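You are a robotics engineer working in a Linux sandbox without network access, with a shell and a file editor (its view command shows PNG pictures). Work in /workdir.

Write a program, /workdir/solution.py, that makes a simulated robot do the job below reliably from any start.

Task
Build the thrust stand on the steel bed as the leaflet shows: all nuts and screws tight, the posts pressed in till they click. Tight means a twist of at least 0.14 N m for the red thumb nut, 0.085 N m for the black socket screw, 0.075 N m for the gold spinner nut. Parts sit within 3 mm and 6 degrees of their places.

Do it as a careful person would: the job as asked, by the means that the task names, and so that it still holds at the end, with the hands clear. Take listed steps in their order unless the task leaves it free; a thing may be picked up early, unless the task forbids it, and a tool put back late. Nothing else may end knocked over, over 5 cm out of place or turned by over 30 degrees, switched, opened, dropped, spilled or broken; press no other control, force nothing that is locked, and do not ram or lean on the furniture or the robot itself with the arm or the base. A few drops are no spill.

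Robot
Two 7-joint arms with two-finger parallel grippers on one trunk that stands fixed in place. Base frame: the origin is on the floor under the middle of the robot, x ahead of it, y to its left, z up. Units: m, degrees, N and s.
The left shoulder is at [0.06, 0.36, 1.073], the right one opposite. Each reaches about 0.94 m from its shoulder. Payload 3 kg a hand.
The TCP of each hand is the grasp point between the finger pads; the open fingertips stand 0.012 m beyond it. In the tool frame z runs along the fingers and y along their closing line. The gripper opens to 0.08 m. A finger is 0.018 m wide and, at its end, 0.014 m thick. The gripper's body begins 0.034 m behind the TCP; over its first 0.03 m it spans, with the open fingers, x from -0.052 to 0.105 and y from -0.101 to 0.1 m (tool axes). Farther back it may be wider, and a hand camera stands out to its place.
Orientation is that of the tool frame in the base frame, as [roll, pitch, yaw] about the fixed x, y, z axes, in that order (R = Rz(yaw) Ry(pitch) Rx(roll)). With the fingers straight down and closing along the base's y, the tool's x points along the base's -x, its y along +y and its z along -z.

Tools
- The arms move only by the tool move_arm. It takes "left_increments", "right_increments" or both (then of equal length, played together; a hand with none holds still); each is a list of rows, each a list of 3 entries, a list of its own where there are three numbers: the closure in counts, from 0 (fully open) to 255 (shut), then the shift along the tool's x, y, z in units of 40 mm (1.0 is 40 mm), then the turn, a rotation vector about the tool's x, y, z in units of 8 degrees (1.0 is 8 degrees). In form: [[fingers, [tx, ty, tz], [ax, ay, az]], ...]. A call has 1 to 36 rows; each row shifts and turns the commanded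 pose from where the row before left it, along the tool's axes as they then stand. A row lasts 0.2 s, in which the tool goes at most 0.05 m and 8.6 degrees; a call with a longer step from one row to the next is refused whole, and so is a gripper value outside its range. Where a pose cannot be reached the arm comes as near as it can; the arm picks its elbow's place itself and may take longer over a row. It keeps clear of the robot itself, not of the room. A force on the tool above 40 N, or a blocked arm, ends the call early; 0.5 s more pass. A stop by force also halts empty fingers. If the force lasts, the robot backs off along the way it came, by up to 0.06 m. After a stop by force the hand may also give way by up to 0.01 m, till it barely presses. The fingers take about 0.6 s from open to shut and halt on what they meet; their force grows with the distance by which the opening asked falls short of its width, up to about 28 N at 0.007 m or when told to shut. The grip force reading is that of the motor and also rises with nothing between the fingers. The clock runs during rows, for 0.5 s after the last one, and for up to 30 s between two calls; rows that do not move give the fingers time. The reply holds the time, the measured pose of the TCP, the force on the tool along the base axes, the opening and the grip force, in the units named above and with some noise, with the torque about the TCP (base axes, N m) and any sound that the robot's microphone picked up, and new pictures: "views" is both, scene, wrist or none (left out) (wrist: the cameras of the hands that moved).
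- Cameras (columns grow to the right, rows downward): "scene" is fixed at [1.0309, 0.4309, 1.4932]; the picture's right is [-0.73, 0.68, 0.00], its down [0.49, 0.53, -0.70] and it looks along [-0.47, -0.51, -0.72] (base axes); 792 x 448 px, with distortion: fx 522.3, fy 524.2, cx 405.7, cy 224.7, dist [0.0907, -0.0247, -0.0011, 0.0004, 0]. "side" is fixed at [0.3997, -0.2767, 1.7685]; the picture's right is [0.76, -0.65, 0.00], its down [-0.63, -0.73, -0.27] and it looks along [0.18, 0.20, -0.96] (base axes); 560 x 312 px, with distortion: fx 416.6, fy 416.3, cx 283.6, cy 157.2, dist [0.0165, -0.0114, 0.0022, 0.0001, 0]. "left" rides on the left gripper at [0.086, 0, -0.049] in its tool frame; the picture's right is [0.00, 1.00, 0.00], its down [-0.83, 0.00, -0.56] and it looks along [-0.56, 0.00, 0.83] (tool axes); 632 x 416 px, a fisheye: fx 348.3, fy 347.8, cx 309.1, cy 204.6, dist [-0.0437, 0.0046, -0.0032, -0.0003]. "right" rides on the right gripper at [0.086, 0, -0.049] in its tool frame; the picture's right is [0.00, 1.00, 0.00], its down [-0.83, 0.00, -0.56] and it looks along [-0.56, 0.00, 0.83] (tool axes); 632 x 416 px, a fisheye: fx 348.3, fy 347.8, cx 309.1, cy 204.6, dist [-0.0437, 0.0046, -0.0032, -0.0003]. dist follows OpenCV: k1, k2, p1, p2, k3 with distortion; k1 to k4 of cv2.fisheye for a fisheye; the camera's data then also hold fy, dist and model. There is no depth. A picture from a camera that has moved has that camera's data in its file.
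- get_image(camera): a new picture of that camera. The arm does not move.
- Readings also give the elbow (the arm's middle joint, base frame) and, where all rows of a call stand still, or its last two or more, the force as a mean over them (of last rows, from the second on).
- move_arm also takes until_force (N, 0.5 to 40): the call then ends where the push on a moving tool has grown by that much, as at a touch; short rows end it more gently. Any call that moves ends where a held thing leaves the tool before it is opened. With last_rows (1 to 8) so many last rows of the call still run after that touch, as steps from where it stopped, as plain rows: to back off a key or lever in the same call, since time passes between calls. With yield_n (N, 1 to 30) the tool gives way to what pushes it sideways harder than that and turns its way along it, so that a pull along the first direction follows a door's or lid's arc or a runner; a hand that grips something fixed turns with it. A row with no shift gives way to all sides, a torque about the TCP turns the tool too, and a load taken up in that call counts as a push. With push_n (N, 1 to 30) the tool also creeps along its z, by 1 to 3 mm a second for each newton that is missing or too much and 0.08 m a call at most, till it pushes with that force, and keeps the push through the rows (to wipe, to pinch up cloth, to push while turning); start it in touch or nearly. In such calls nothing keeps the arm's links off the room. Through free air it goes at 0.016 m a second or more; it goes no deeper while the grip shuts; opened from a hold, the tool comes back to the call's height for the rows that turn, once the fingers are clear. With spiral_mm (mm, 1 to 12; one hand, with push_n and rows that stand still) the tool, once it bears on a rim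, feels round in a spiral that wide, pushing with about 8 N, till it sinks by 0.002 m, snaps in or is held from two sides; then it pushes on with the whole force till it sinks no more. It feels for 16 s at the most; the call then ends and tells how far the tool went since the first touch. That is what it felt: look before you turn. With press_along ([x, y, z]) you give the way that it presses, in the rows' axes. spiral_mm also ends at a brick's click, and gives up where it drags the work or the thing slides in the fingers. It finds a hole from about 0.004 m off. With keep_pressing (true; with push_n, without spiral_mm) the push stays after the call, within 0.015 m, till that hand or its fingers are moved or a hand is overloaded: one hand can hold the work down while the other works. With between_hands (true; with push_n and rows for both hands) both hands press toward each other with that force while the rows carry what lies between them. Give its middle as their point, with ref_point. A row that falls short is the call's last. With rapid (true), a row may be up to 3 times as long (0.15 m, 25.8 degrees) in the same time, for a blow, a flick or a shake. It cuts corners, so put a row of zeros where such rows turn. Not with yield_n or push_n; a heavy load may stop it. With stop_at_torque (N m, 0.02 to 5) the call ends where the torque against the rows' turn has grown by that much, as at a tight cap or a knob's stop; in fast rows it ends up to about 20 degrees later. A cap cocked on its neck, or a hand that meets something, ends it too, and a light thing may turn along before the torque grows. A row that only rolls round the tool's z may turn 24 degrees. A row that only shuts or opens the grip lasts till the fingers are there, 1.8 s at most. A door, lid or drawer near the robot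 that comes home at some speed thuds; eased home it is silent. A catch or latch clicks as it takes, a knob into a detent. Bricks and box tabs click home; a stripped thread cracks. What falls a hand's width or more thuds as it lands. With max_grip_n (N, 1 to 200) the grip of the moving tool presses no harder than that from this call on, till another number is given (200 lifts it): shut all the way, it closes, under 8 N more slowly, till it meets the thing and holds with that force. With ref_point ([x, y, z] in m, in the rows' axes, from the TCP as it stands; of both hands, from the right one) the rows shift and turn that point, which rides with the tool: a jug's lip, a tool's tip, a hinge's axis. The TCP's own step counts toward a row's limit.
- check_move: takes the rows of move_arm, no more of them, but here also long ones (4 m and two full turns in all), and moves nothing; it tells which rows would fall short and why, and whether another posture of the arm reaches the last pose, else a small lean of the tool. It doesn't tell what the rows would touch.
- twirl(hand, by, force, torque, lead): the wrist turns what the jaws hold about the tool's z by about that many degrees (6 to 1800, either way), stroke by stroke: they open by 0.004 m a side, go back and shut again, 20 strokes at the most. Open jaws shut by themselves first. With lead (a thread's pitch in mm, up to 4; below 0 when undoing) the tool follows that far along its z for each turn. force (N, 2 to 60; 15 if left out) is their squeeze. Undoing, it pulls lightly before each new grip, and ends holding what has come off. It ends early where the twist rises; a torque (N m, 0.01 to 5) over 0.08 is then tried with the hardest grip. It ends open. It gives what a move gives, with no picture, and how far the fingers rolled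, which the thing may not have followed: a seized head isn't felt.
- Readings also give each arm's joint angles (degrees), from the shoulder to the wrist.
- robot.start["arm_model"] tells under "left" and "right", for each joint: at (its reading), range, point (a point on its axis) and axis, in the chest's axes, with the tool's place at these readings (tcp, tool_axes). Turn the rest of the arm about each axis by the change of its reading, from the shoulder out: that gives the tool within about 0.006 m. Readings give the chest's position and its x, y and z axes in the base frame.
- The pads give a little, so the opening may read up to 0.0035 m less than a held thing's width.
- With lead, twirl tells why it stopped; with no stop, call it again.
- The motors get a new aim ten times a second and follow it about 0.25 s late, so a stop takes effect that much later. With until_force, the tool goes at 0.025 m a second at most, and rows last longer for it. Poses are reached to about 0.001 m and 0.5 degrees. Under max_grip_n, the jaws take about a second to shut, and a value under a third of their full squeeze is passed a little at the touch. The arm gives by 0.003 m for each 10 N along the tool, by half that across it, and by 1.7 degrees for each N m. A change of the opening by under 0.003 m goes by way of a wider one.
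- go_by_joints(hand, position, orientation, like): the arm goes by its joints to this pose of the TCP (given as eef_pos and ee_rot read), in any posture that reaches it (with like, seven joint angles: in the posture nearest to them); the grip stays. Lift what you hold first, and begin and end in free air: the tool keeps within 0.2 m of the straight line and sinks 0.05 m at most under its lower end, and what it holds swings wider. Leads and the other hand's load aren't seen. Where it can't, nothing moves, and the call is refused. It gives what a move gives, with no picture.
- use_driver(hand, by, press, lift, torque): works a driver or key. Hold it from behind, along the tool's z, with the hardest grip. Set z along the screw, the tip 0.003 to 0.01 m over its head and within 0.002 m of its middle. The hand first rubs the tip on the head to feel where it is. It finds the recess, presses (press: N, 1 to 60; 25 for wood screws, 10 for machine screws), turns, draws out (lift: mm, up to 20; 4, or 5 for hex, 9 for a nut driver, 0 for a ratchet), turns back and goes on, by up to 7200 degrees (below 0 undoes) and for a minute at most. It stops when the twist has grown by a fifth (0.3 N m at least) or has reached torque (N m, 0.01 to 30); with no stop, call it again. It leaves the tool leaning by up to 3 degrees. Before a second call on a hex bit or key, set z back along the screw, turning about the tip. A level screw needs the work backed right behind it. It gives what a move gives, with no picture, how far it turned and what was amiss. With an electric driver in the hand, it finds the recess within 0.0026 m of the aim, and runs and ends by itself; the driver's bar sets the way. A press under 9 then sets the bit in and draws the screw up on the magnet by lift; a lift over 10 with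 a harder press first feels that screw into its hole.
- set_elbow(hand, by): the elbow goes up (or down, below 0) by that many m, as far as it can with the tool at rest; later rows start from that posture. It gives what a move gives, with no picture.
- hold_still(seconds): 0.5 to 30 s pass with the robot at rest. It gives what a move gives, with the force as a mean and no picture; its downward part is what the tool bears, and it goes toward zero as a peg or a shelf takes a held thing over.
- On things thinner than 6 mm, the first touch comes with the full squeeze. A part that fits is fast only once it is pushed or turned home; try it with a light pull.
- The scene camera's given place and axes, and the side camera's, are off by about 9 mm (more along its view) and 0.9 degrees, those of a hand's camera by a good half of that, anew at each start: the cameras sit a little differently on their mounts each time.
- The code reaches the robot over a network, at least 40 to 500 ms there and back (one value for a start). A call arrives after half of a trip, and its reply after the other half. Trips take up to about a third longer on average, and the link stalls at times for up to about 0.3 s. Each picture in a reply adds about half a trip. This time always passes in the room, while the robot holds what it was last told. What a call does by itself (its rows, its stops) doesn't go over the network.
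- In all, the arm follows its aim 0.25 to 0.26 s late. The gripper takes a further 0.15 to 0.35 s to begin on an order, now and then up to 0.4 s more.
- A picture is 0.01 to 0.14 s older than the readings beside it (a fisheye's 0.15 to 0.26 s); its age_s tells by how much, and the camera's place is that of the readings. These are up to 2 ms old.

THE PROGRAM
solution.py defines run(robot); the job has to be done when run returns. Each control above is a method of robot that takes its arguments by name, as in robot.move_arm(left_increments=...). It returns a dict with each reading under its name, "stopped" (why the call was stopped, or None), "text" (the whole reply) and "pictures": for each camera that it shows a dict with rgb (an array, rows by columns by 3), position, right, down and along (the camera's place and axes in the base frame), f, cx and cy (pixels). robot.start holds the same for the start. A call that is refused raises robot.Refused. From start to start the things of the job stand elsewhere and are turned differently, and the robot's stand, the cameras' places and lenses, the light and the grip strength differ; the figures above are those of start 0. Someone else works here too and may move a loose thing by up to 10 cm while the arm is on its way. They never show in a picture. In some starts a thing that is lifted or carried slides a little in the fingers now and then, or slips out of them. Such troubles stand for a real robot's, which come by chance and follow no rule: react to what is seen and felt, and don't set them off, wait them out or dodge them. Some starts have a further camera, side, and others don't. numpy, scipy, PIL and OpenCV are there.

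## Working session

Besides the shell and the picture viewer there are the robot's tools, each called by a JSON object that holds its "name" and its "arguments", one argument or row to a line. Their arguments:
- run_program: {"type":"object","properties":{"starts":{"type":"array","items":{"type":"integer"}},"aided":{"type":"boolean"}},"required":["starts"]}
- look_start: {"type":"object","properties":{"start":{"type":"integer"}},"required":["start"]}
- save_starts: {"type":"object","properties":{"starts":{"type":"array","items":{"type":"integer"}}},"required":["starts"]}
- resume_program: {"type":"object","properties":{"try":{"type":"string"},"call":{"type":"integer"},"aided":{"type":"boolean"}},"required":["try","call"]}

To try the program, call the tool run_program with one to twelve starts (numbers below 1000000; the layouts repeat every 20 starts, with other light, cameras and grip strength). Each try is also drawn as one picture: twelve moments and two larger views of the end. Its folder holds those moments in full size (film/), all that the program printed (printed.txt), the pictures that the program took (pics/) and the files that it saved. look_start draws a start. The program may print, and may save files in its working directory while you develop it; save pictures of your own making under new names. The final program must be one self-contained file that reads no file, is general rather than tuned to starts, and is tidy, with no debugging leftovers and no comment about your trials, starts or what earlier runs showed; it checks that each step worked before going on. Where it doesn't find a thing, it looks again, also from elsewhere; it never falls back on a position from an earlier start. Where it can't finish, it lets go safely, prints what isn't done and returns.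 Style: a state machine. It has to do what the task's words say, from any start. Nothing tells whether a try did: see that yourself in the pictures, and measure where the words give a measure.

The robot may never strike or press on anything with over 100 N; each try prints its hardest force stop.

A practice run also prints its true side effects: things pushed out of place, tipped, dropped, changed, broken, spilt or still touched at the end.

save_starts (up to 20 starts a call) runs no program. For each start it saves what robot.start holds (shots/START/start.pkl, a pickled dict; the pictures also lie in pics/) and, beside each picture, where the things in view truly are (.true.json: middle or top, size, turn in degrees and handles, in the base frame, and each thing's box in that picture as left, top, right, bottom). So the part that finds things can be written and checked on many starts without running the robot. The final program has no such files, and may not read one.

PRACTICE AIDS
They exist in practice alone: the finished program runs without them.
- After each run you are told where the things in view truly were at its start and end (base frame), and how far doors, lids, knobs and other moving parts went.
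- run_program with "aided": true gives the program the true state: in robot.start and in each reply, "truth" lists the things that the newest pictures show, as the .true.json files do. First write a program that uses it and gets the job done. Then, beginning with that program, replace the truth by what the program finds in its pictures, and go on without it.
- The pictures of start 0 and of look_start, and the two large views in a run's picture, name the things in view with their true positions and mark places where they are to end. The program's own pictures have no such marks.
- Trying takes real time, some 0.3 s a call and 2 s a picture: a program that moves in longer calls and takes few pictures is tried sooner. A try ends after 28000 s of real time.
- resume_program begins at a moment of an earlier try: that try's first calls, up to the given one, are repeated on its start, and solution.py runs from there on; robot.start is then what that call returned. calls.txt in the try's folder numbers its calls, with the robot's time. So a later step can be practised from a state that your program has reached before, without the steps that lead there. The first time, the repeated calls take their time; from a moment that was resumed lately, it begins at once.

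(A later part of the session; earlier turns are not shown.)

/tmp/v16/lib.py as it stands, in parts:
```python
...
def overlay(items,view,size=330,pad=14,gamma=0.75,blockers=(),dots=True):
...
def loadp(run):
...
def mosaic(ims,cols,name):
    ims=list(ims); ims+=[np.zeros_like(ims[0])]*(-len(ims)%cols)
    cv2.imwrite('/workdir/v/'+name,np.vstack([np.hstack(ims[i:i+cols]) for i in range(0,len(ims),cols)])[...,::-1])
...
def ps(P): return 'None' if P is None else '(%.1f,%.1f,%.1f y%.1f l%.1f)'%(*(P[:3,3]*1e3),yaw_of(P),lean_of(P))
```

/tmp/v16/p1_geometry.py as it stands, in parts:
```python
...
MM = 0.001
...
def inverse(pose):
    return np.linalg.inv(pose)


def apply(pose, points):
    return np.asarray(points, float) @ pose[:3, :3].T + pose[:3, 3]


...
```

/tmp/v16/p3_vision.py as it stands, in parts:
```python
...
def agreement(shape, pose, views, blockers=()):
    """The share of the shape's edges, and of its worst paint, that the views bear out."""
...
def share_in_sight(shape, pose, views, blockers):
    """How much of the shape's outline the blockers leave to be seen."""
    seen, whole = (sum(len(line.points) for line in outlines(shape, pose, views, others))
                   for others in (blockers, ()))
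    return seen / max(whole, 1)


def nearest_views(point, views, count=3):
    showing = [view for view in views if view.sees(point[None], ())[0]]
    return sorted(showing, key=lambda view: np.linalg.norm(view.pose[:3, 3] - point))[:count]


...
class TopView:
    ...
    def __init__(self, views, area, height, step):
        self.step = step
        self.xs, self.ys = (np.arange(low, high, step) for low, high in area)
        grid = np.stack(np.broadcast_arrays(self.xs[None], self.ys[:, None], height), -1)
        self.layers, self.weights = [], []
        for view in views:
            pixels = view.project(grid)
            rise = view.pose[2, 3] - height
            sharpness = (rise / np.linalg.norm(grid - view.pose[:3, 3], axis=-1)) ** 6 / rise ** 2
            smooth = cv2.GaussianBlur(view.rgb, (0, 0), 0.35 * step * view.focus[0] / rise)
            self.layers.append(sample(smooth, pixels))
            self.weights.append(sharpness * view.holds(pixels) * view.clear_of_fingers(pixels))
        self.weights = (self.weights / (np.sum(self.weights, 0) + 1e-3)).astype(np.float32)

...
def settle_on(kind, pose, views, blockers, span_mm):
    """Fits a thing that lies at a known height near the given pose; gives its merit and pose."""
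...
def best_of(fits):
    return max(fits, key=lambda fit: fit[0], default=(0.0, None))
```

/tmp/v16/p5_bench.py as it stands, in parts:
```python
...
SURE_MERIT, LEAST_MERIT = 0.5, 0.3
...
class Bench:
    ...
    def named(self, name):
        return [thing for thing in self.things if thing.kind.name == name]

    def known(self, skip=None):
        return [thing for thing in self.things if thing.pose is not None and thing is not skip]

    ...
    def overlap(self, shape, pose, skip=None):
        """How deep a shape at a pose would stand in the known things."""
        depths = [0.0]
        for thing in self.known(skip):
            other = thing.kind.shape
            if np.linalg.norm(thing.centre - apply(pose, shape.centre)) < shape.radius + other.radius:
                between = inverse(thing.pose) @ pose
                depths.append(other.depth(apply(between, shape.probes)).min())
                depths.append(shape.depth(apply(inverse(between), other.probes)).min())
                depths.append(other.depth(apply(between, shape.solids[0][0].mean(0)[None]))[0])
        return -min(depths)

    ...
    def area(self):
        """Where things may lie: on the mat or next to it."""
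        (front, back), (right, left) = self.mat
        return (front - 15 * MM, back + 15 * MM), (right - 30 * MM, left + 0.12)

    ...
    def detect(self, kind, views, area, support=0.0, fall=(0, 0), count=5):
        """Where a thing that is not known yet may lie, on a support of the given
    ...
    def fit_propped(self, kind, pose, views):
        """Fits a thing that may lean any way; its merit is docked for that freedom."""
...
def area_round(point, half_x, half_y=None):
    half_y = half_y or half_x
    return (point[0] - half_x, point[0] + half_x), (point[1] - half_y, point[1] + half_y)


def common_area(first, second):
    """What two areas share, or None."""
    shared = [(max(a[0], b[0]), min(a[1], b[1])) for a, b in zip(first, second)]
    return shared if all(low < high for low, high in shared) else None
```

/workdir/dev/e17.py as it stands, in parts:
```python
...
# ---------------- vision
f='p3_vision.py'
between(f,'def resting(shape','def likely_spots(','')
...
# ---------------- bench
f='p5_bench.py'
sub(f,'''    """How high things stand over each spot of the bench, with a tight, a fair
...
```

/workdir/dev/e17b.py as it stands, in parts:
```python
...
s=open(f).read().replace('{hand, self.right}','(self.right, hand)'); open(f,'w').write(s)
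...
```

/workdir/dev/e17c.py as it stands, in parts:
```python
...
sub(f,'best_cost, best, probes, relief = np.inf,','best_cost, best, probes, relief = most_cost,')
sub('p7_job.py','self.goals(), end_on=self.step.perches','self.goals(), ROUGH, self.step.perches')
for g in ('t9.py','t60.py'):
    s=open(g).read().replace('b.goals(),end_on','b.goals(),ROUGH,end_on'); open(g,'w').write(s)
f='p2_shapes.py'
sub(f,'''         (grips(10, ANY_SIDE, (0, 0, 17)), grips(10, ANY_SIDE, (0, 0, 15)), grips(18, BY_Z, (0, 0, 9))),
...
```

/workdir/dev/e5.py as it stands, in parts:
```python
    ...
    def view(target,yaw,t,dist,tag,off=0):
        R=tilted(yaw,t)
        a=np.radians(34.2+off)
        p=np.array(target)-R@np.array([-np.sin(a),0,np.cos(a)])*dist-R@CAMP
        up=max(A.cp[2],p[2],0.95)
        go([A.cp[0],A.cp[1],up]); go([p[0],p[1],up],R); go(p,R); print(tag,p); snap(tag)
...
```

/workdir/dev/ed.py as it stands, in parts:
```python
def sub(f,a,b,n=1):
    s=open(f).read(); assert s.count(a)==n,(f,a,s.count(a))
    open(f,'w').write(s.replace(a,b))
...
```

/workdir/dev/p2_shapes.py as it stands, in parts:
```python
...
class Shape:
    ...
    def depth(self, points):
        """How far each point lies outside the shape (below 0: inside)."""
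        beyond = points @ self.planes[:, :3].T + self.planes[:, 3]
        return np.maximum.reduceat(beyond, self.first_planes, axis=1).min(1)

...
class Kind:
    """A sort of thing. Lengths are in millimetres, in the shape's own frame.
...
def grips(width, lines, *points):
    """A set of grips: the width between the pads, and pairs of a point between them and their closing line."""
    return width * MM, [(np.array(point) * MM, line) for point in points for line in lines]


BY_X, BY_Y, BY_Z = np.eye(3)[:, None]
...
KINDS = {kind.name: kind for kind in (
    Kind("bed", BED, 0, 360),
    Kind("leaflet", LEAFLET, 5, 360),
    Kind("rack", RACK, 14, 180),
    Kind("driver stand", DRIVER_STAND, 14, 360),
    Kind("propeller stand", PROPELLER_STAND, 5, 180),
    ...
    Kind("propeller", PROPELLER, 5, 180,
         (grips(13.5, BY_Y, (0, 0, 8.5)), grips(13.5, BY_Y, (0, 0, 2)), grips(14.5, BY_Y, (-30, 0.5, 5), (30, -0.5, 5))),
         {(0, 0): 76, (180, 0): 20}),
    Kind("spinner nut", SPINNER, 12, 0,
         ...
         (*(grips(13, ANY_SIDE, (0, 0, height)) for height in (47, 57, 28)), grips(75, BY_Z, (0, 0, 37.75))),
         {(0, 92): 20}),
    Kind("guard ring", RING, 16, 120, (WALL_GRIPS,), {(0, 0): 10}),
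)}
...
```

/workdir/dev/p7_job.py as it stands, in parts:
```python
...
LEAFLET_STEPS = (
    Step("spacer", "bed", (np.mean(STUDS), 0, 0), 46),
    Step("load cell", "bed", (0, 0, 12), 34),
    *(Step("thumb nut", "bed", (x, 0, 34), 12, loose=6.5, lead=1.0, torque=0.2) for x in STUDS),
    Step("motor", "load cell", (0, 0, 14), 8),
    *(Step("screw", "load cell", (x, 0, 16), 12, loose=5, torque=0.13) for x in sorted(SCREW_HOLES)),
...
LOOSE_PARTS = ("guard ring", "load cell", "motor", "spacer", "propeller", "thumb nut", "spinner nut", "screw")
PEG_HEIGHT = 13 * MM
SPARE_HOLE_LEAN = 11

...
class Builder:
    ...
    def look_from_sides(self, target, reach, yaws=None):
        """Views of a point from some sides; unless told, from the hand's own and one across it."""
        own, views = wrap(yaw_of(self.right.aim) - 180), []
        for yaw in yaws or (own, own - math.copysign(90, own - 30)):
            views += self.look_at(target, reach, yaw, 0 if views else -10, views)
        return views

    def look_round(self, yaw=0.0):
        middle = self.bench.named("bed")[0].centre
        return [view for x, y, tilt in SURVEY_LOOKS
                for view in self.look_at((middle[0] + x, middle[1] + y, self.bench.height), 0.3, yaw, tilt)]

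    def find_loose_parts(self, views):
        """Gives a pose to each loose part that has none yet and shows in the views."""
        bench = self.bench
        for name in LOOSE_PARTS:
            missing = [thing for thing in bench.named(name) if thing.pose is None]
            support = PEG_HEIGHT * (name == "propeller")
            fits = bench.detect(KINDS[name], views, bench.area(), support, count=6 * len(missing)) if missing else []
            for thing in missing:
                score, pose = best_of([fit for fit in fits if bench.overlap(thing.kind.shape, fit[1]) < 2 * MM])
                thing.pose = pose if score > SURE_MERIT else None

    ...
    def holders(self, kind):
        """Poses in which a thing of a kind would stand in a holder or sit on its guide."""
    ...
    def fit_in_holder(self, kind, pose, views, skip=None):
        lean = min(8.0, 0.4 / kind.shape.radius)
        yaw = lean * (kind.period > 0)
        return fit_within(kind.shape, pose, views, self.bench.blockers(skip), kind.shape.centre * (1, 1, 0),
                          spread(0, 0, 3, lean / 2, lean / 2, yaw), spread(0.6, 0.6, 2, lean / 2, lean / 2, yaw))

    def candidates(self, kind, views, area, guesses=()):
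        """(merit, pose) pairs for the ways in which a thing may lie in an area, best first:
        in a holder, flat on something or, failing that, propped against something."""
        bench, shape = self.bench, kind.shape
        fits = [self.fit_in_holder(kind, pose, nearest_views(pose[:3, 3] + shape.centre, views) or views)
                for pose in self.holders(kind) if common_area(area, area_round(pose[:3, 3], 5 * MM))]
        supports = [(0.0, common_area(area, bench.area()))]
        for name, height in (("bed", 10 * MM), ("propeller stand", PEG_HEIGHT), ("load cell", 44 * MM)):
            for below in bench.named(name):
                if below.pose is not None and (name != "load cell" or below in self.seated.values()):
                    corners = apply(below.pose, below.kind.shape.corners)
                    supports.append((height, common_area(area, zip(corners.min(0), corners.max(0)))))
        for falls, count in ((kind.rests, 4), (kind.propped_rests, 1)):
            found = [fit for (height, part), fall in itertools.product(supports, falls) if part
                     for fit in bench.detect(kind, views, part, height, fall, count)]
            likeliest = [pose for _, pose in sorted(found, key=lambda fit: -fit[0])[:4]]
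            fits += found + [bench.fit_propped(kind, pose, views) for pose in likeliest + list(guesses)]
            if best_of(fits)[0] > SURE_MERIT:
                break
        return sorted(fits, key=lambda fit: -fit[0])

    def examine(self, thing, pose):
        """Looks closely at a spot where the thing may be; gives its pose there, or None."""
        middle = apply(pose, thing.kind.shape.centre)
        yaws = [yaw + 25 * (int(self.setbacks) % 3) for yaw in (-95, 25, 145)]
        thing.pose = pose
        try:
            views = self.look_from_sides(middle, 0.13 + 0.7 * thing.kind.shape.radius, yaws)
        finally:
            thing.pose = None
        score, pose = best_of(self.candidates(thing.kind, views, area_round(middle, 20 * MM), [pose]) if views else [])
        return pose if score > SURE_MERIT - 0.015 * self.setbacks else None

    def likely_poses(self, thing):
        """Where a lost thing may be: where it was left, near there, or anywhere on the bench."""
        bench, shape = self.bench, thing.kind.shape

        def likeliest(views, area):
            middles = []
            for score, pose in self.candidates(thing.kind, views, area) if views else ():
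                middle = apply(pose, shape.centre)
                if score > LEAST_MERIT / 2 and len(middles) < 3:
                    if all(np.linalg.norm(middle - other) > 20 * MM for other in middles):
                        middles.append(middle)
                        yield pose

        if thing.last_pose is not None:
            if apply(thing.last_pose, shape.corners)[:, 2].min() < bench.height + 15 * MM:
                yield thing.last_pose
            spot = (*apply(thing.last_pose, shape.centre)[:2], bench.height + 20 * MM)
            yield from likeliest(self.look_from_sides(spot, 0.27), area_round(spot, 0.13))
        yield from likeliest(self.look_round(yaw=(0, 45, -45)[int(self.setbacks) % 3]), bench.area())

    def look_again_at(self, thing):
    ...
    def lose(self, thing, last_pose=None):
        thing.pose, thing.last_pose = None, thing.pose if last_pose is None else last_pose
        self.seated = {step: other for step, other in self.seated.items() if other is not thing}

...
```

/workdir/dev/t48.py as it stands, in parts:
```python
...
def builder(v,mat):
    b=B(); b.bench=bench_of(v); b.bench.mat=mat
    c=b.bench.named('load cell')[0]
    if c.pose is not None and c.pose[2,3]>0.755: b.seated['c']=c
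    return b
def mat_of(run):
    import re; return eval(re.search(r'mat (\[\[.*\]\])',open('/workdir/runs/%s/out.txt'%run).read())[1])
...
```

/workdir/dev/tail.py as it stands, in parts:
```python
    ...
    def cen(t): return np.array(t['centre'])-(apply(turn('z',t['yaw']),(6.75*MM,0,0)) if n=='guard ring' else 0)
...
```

```bash
cd /workdir/dev; cat ed.py; cat > e18.py <<'E'
from ed import *
sub('p3_vision.py',"""            rise = view.pose[2, 3] - height
""","""            rise = max(view.pose[2, 3] - height, 20 * MM)
""")
sub('p5_bench.py',"""            if np.linalg.norm(thing.centre - apply(pose, shape.centre)) < shape.radius + other.radius:
                between = inverse(thing.pose) @ pose
""","""            apart = np.linalg.norm(thing.centre - apply(pose, shape.centre))
            if apart < shape.radius + other.radius:
                between = inverse(thing.pose) @ pose
                depths.append(apart - 9 * MM)
""")
sub('p5_bench.py',"""                depths.append(other.depth(apply(between, shape.solids[0][0].mean(0)[None]))[0])
""","""                depths.append(other.depth(apply(between, shape.solids[0][0].mean(0)[None]))[0])
""")
between('p7_job.py',"    def candidates(self","    def examine(self",'''    def candidates(self, kind, views, area, guesses=(), thorough=True):
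        """(merit, pose) pairs for the ways in which a thing may lie in an area, best first: in
        a holder, flat on something or, failing that in a thorough search, propped against something."""
        bench, shape = self.bench, kind.shape
        fits = [self.fit_in_holder(kind, pose, nearest_views(apply(pose, shape.centre), views) or views)
                for pose in self.holders(kind) if common_area(area, area_round(apply(pose, shape.centre), 5 * MM))]
        supports = [(0.0, common_area(area, bench.area()))]
        for name, height in SUPPORTS.items():
            for below in bench.named(name):
                if below.pose is not None and (name != "load cell" or below in self.seated.values()):
                    corners = apply(below.pose, below.kind.shape.corners)
                    reach = zip(corners.min(0) - shape.radius / 2, corners.max(0) + shape.radius / 2)
                    supports.append((height * MM, common_area(area, reach)))
        for falls, count in ((kind.rests, 4), (kind.propped_rests, 1))[:1 + thorough]:
            found = [fit for (height, part), fall in itertools.product(supports, falls) if part
                     for fit in bench.detect(kind, views, part, height, fall, count)]
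            likeliest = [pose for _, pose in sorted(found, key=lambda fit: -fit[0])[:4]]
            fits += found + [bench.fit_propped(kind, pose, views) for pose in likeliest + list(guesses)]
            if best_of(fits)[0] > SURE_MERIT:
                break
        return sorted(fits, key=lambda fit: -fit[0])

    def check_neighbours(self, views, area):
        """Looks for the loose parts in an area that a falling one has knocked from their places."""
        bench = self.bench
        for thing in bench.known():
            if thing.kind.name in LOOSE_PARTS and thing not in self.seated.values():
                blockers, around = bench.blockers(thing), area_round(thing.centre, 60 * MM)
                if (common_area(area, area_round(thing.centre, MM))
                        and share_in_sight(thing.kind.shape, thing.pose, views, blockers) > 0.5
                        and settle_on(thing.kind, thing.pose, views, blockers, 3)[0] < LEAST_MERIT):
                    self.lose(thing)
                    score, pose = best_of(self.candidates(thing.kind, views, around, thorough=False))
                    thing.pose = pose if score > SURE_MERIT else None

''')
sub('p7_job.py','''PEG_HEIGHT = 13 * MM
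''','''SUPPORTS = {"bed": 10, "propeller stand": 13, "load cell": 44}  # heights on which a part may lie
''')
sub('p7_job.py','''support = PEG_HEIGHT * (name == "propeller")''','''support = SUPPORTS["propeller stand"] * MM * (name == "propeller")''')
sub('p7_job.py','''        def likeliest(views, area):
            middles = []
            for score, pose in self.candidates(thing.kind, views, area) if views else ():''','''        def likeliest(views, area, thorough):
            middles = []
            for score, pose in self.candidates(thing.kind, views, area, thorough=thorough) if views else ():''')
sub('p7_job.py','''            yield from likeliest(self.look_from_sides(spot, 0.27), area_round(spot, 0.13))
        yield from likeliest(self.look_round(yaw=(0, 45, -45)[int(self.setbacks) % 3]), bench.area())
''','''            views, area = self.look_from_sides(spot, 0.27), area_round(spot, 0.13)
            self.check_neighbours(views, area)
            yield from likeliest(views, area, True)
        yield from likeliest(self.look_round(yaw=(0, 45, -45)[int(self.setbacks) % 3]), bench.area(), False)
''')
sub('p2_shapes.py','''         {(0, 92): 20}),
    Kind("guard ring"''','''         {(0, 92): 20, (0, 0): 1}),
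    Kind("guard ring"''')
sub('p2_shapes.py','''         (grips(13.5, BY_Y, (0, 0, 8.5)), grips(13.5, BY_Y, (0, 0, 2)), grips(14.5, BY_Y, (-30, 0.5, 5), (30, -0.5, 5))),
         {(0, 0): 76, (180, 0): 20}),''','''         (grips(13.5, BY_Y, (0, 0, 8.5)), grips(13.5, BY_Y, (0, 0, 2))),
         {(0, 0): 76, (180, 0): 20, (90, 0): 1}),''')
E
python3 e18.py; cat > t71.py <<'E'
# replay: run part truthname near-views close-views
from t48 import *
def truth_of(V,n,name,near):
    T=[t for u in V if u.n<=n for t in u.truth if name in t['name']]
    T=T[-{'screw':2,'post':3}.get(name,1):]
    return T[near]
CASES={'58':('load cell','load cell',[104,106],[108,110,112],-1),'66':('load cell','load cell',[74,78],[80,82,84],-1),'63':('load cell','load cell',[122,124],[132,134,136],-1),
 '69':('load cell','load cell',[102,104],[106,108,110],-1),'73':('motor','motor',[248,250],[252,255,257],-1),'67':('screw','screw',[372,374],[],-1),'74':('post','post',[615,617],[619,621,623],-1),
 '65':('propeller','pink',[474,476],[478,480,482],-1),'68':('propeller','pink',[376,378],[380,382,384],-1),'62':('guard ring','guard ring',[786,788],[790,792,794],-1)}
ims=[]
for k in sys.argv[1:]:
    part,tn,near,close,i=CASES[k]; run='019_start'+k; V=loadp(run); kind=KINDS[part]
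    at=lambda n:[v for v in V if v.n>=n][0]
    views=[at(n) for n in near]; b=builder(views[-1],mat_of(run)); b.step=[s for s in LEAFLET_STEPS if s.part==part][0]
    b.seated.update({j:t for j,t in enumerate(b.bench.things) if t.pose is not None and t.kind.name in LOOSE_PARTS+('post',) and t.pose[2,3]>0.7485 and t.kind.name!='propeller'})
    t=truth_of(V,near[-1],tn,i); c=np.array(t['centre']); print('==',k,part,t['centre'],t['yaw'],t['tilt'],[v.n for v in views])
    t0=time.time(); area=area_round(c+[.02,.02,0],.13); before={x:x.pose for x in b.bench.things}; b.check_neighbours(views,area)
    for x in b.bench.things:
        if x.pose is not before[x]: print('  moved',x.kind.name,ps(before[x]),ps(x.pose))
    F=b.candidates(kind,views,area); cen=lambda P:np.round(apply(P,kind.shape.centre)*1e3).astype(int).tolist()
    print('  near %.0fs'%(time.time()-t0),*['%.2f%s%s'%(sc,ps(P),cen(P)) for sc,P in F[:2]],flush=True)
    ims.append(overlay([(kind.shape,F[0][1])],views[0],size=300))
    if close:
        t0=time.time(); views=[at(n) for n in close]; G=b.candidates(kind,views,area_round(apply(F[0][1],kind.shape.centre),.02),[F[0][1]])
        print('  close %.0fs'%(time.time()-t0),*['%.2f%s%s'%(sc,ps(P),np.round(agreement(kind.shape,P,views,b.bench.blockers()),2)) for sc,P in G[:2]],flush=True)
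        ims+=[overlay([(kind.shape,G[0][1])],v,size=300) for v in views]
    else: ims+=[ims[-1]*0]*3
mosaic(ims,4,'r%s.png'%sys.argv[1])
E
(python3 t71.py 58 66 63 69 67 > /tmp/a.txt 2>&1 &  python3 t71.py 73 74 65 68 62 > /tmp/b.txt 2>&1; wait); cat /tmp/a.txt /tmp/b.txt
```

```text
def sub(f,a,b,n=1):
    s=open(f).read(); assert s.count(a)==n,(f,a,s.count(a))
    open(f,'w').write(s.replace(a,b))
def between(f,a,b,new):
    s=open(f).read(); i=s.index(a); j=s.index(b,i); assert s.count(a)==1,(f,a)
    open(f,'w').write(s[:i]+new+s[j:])
== 58 load cell [0.437, -0.391, 0.759] -101.0 12 [104, 106]
  near 16s 0.73(429.8,-443.0,743.5 y-101.1 l12.0)[437, -391, 759] 0.65(445.9,-338.1,769.6 y78.9 l168.3)[438, -391, 754]
  close 11s 0.75(430.3,-443.2,743.9 y-101.2 l13.7)[0.83 0.71] 0.69(429.2,-442.9,743.3 y-101.1 l10.3)[0.77 0.68]
== 66 load cell [0.638, -0.123, 0.794] -88.0 18 [74, 78]
  near 103s 0.33(639.3,-175.2,794.4 y-88.2 l0.7)[638, -122, 808] 0.33(639.3,-175.2,794.4 y-88.2 l0.7)[638, -122, 808]
  close 45s 0.28(630.3,-87.1,841.1 y94.9 l146.8)[0.32 0.4 ] 0.28(652.2,-174.7,781.5 y-85.1 l103.0)[0.32 0.4 ]
== 63 load cell [0.688, -0.173, 0.795] -91.0 12 [122, 124]
  near 100s 0.65(771.0,-93.5,824.6 y-163.3 l99.8)[818, -93, 795] 0.44(771.4,-94.7,825.2 y-162.2 l103.0)[818, -93, 795]
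  close 47s 0.21(806.0,-86.7,885.9 y-102.8 l96.1)[0.21 0.  ] 0.18(823.0,-105.5,773.7 y108.7 l90.0)[0.15 0.31]
== 69 load cell [0.54, -0.151, 0.763] -159.0 0 [102, 104]
  near 14s 0.76(490.3,-170.0,749.6 y-159.4 l0.0)[540, -151, 763] 0.69(490.3,-169.9,749.8 y-159.4 l0.2)[540, -151, 763]
  close 7s 0.75(490.1,-170.1,749.6 y-159.4 l0.0)[0.75 0.82] 0.67(490.1,-170.0,749.5 y-159.5 l0.2)[0.75 0.82]
== 67 screw [0.522, -0.283, 0.749] -133.0 180 [372, 374]
  near 18s 0.44(522.4,-283.0,732.5 y0.0 l1.7)[522, -283, 741] 0.43(522.3,-283.0,732.6 y-0.4 l1.5)[522, -283, 742]
== 73 motor [0.62, -0.319, 0.755] 99.0 96 [248, 250]
  moved propeller (627.2,-376.8,752.4 y102.0 l0.0) (589.0,-382.6,739.4 y117.2 l0.0)
  near 32s 0.69(595.4,-323.2,756.8 y99.1 l96.0)[619, -319, 754] 0.63(595.3,-323.2,757.4 y99.2 l95.9)[619, -319, 755]
  close 9s 0.60(595.7,-323.1,756.8 y99.3 l96.0)[0.6  0.99] 0.52(595.7,-323.0,756.9 y99.2 l96.2)[0.6  0.99]
== 74 post [0.555, -0.129, 0.788] -96.0 0 [615, 617]
  near 5s 0.75(554.8,-128.7,749.7 y-0.0 l0.0)[555, -129, 787] 0.68(554.5,-128.6,749.8 y-0.4 l0.4)[555, -129, 788]
  close 4s 0.83(554.6,-128.7,749.7 y0.0 l0.0)[0.83 1.  ] 0.74(554.4,-128.5,749.6 y-2.8 l0.3)[0.82 1.  ]
== 65 propeller [0.632, -0.366, 0.752] -39.0 90 [476, 476]
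  near 11s 0.55(630.0,-349.2,764.4 y-40.8 l101.4)[627, -353, 763] 0.45(631.1,-349.4,761.7 y-40.0 l90.0)[628, -353, 762]
  close 79s 0.37(629.3,-367.9,751.2 y139.0 l105.5)[0.45 0.63] 0.36(629.9,-368.6,754.3 y142.0 l75.5)[0.36 0.52]
== 68 propeller [0.679, -0.374, 0.75] -23.0 29 [376, 378]
  near 13s 0.60(679.1,-371.8,745.8 y156.1 l22.9)[679, -374, 750] 0.41(679.0,-373.1,753.3 y156.7 l62.9)[681, -370, 755]
  close 6s 0.54(679.1,-371.9,746.1 y156.2 l23.9)[0.62 0.87] 0.53(679.0,-372.0,746.0 y156.2 l21.8)[0.61 0.86]
== 62 guard ring [0.627, -0.285, 0.805] -110.0 28 [786, 788]
  near 40s 0.28(638.8,-282.6,810.9 y3.3 l31.2)[640, -282, 821] 0.24(645.4,-289.2,824.0 y-114.3 l33.2)[638, -295, 829]
  close 29s 0.25(637.7,-282.3,804.8 y5.6 l28.6)[0.33 0.58] 0.25(637.7,-282.3,804.8 y5.6 l28.6)[0.33 0.58]
```

```bash
cd /workdir/dev; sed -n 1,149p p2_shapes.py; cat ../runs/01[589]_start*/out.txt | grep "in hand" | awk '{p=""; for(i=1;i<=NF;i++) if($i ~ /^err/) {p=$(i-1); e=$i}; gsub(/err\(|\)/,"",e); split(e,a,","); d=sqrt(a[1]^2+a[2]^2+a[3]^2); s=$4+0; k=p (d<3?" ok":" BAD"); n[k]++; if(s<0.3) l[k]=l[k] " " s} END{for(k in n) print k,n[k],l[k]}' | sort
```

```text
# --------------------------------------------------------------------------
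# Shapes: unions of convex solids, drawn in millimetres
# --------------------------------------------------------------------------

def box(x, y, z):
    return np.array([[a, b, c] for a in x for b in y for c in z], float)


def circle(radius, x=0.0, y=0.0, z=0.0, sides=24):
    angles = np.linspace(0, 2 * math.pi, sides, endpoint=False)
    return np.stack([x + radius * np.cos(angles), y + radius * np.sin(angles), z + 0 * angles], 1)


def lathe(*profile, x=0.0, y=0.0, sides=24):
    """Solid of revolution through the given (radius, height) pairs."""
    return np.vstack([circle(radius, x, y, z, sides) for radius, z in profile])


def rod(radius, z, x=0.0, y=0.0, sides=24):
    return lathe((radius, z[0]), (radius, z[1]), x=x, y=y, sides=sides)


def slab(x, y, z, corner):
    """Level rectangle with rounded corners."""
    return np.vstack([circle(corner, a, b, z, 20) for a in (x[0] + corner, x[1] - corner)
                      for b in (y[0] + corner, y[1] - corner)])


def panel(x, y, z):
    return box(x, y, [z])[[0, 1, 3, 2]]


def cut_up(start, end, spacing):
    count = max(1, round(np.linalg.norm(end - start) / spacing))
    return start + (np.arange(count)[:, None] + 0.5) / count * (end - start)


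class Shape:
    """Convex solids, each with its paint, and marks (holes, labels) on top faces.

    It holds points along all edges, each with its direction and the normals of
    the two faces that meet there, and points spread over the painted faces."""

    def __init__(self, solids, marks=(), spacing=2.0):
        hulls = [ConvexHull(corners * MM) for _, corners in solids]
        self.corners = np.vstack([hull.points[hull.vertices] for hull in hulls])
        planes = [np.unique(hull.equations.round(6), axis=0) for hull in hulls]
        self.solids = [(hull.points, faces) for hull, faces in zip(hulls, planes)]
        self.planes = np.vstack(planes)
        self.first_planes = np.cumsum([0] + [len(p) for p in planes[:-1]])
        self.centre = (self.corners.min(0) + self.corners.max(0)) / 2
        self.radius = np.linalg.norm(self.corners - self.centre, axis=1).max()
        self.height = self.corners[:, 2].max()
        self._trace_edges(hulls, marks, spacing * MM)
        self._spread_skin(hulls, [paint for paint, _ in solids], marks, 1.5 * spacing * MM)
        outermost = np.vstack([self.corners, self.points])
        self.probes = outermost[np.unique(np.round(outermost / (4 * MM)), axis=0, return_index=True)[1]]
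        self.cloud = np.vstack([self.corners, self.points[self.sharp], self.skin])

    def depth(self, points):
        """How far each point lies outside the shape (below 0: inside)."""
        beyond = points @ self.planes[:, :3].T + self.planes[:, 3]
        return np.maximum.reduceat(beyond, self.first_planes, axis=1).min(1)

    def shades(self, points, eye):
        """Which of the points the shape hides from an eye."""
        beyond = points @ self.planes[:, :3].T + self.planes[:, 3] + 0.1 * MM
        rate = (eye - points) @ self.planes[:, :3].T + 1e-12
        crossing = -beyond / rate
        enter = np.maximum.reduceat(np.where(rate < 0, crossing, 0), self.first_planes, axis=1)
        leave = np.minimum.reduceat(np.where(rate > 0, crossing, 1), self.first_planes, axis=1)
        return (np.maximum(enter, 0) < np.minimum(leave, 1)).any(1)

    def _trace_edges(self, hulls, marks, spacing):
        rows = []
        for hull in hulls:
            for face, (corners, others) in enumerate(zip(hull.simplices, hull.neighbors)):
                for skipped, other in enumerate(others):
                    normals = hull.equations[[face, other], :3]
                    if other > face and normals[0] @ normals[1] < 0.9999:
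                        start, end = hull.points[np.delete(corners, skipped)]
                        rows += [(point, unit(end - start), *normals)
                                 for point in cut_up(start, end, spacing)]
        rows = np.array(rows)
        points, first, second = rows[:, 0], rows[:, 2], rows[:, 3]
        cosine = (first * second).sum(1, keepdims=True)
        free = np.ones(len(rows), bool)
        for face, other in ((first, second), (second, first)):
            onward = unit(other - cosine * face)
            free &= (cosine[:, 0] > 0.7) | (self.depth(points + 0.5 * MM * (onward - face)) > 0)
        rows = list(rows[free & (self.depth(points) > -0.05 * MM)])
        solid_count = len(rows)
        for _, line in marks:
            for start, end in zip(line * MM, np.roll(line, -1, 0) * MM):
                rows += [(point, unit(end - start), UP, UP) for point in cut_up(start, end, spacing)]
        rows = np.array(rows)
        self.points, self.along, self.faces = rows[:, 0], rows[:, 1], rows[:, 2:]
        self.marked = np.arange(len(rows)) >= solid_count
        self.sharp = self.marked | ((rows[:, 2] * rows[:, 3]).sum(1) < 0.7)

    def _spread_skin(self, hulls, paints, marks, spacing):
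        dice = np.random.default_rng(0)
        points, normals, names = [], [], []
        for hull, paint in zip(hulls, paints):
            corners = hull.points[hull.simplices]
            areas = np.linalg.norm(np.cross(*(corners[:, 1:] - corners[:, :1]).swapaxes(0, 1)), axis=1)
            picks = dice.choice(len(areas), int(hull.area / spacing ** 2) + 1, p=areas / areas.sum())
            points.append((dice.dirichlet([1, 1, 1], len(picks))[..., None] * corners[picks]).sum(1))
            normals.append(hull.equations[picks, :3])
            names += [paint or ""] * len(picks)
        points, normals, names = np.vstack(points), np.vstack(normals), np.array(names, "U8")
        for paint, line in marks:
            inside = (np.abs(points / MM - line.mean(0)) < np.ptp(line, axis=0) / 2 + 0.01).all(1)
            names[inside] = paint or ""
        bare = self.depth(points + 0.2 * MM * normals) > 0
        self.skin, self.skin_normals, self.paints = points[bare], normals[bare], names[bare]


STUDS = (-82.0, -129.0)
SCREW_HOLES = (24.0, -24.0)
GUARD_RADIUS = 79.0
GUARD_SPOTS = circle(GUARD_RADIUS, sides=3)[:, :2]
RACK_HOLES = (-45.0, 0.0, 45.0)


def blade(side):
    stations = ((6, -3.5, 4), (16, -5.7, 5.5), (28, -7.8, 6.8), (35, -8.3, 6.3), (42, -8.6, 4.8),
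                (50, -8.9, 2.8), (56, -8.6, 0.4), (61, -7.6, -2.8), (63.3, -6.5, -4.8))
    return np.array([[side * x, side * y, z] for x, *edges in stations for y in edges for z in (4, 5)])


def ring_wall(index, pieces=36):
    ends = [index, (index + 1) % pieces]
    return np.vstack([circle(r, z=z, sides=pieces)[ends] for r in (69.2, 73.6) for z in (0, 16)])


# The bed's lower edges are lost in its shadow; drawn set back, they count as hidden.
BED = Shape([("steel", np.vstack([slab((-151.5, 91.5), (-80, 80), 0, 8), slab((-136, 76), (-65, 65), -10, 8)]))]
            + [(None, rod(3, (0, 46), x, sides=12)) for x in STUDS] + [(None, rod(4.5, (0, 9), sides=12))],
            [(None, circle(4.1, x, y)) for x, y in GUARD_SPOTS], spacing=6)
SPACER = Shape([("brass", box((-35.5, 35.5), (-12, 12), (0, 12)))],
               [(None, circle(3.3, x, z=12, sides=16)) for x in (-23.5, 23.5)])
CELL = Shape([("silver", box((-141, 34), (-12, 12), (0, 22))), (None, rod(2.5, (22, 26.5), sides=12))],
             [("rose", panel((-119, -92), (-8, 8), 22))]
             + [(None, circle(3.3, x, z=22, sides=16)) for x in STUDS]
             + [(None, circle(3.0, x, z=22, sides=16)) for x in SCREW_HOLES], spacing=3)
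THUMB_NUT = Shape([("red", lathe((8.3, 0), (9.8, 3.5), (9.8, 14)))], [(None, circle(3.2, z=14, sides=16))])
block ok 78 
cell ok 66 
driver BAD 3 
driver ok 116  0.21
motor ok 61 
post BAD 2  0.28
post ok 86 
propeller BAD 1 
propeller ok 41 
ring BAD 4  0.18 0.13
ring ok 26 
screw ok 95 
spinner ok 46 
thumb ok 112 
```

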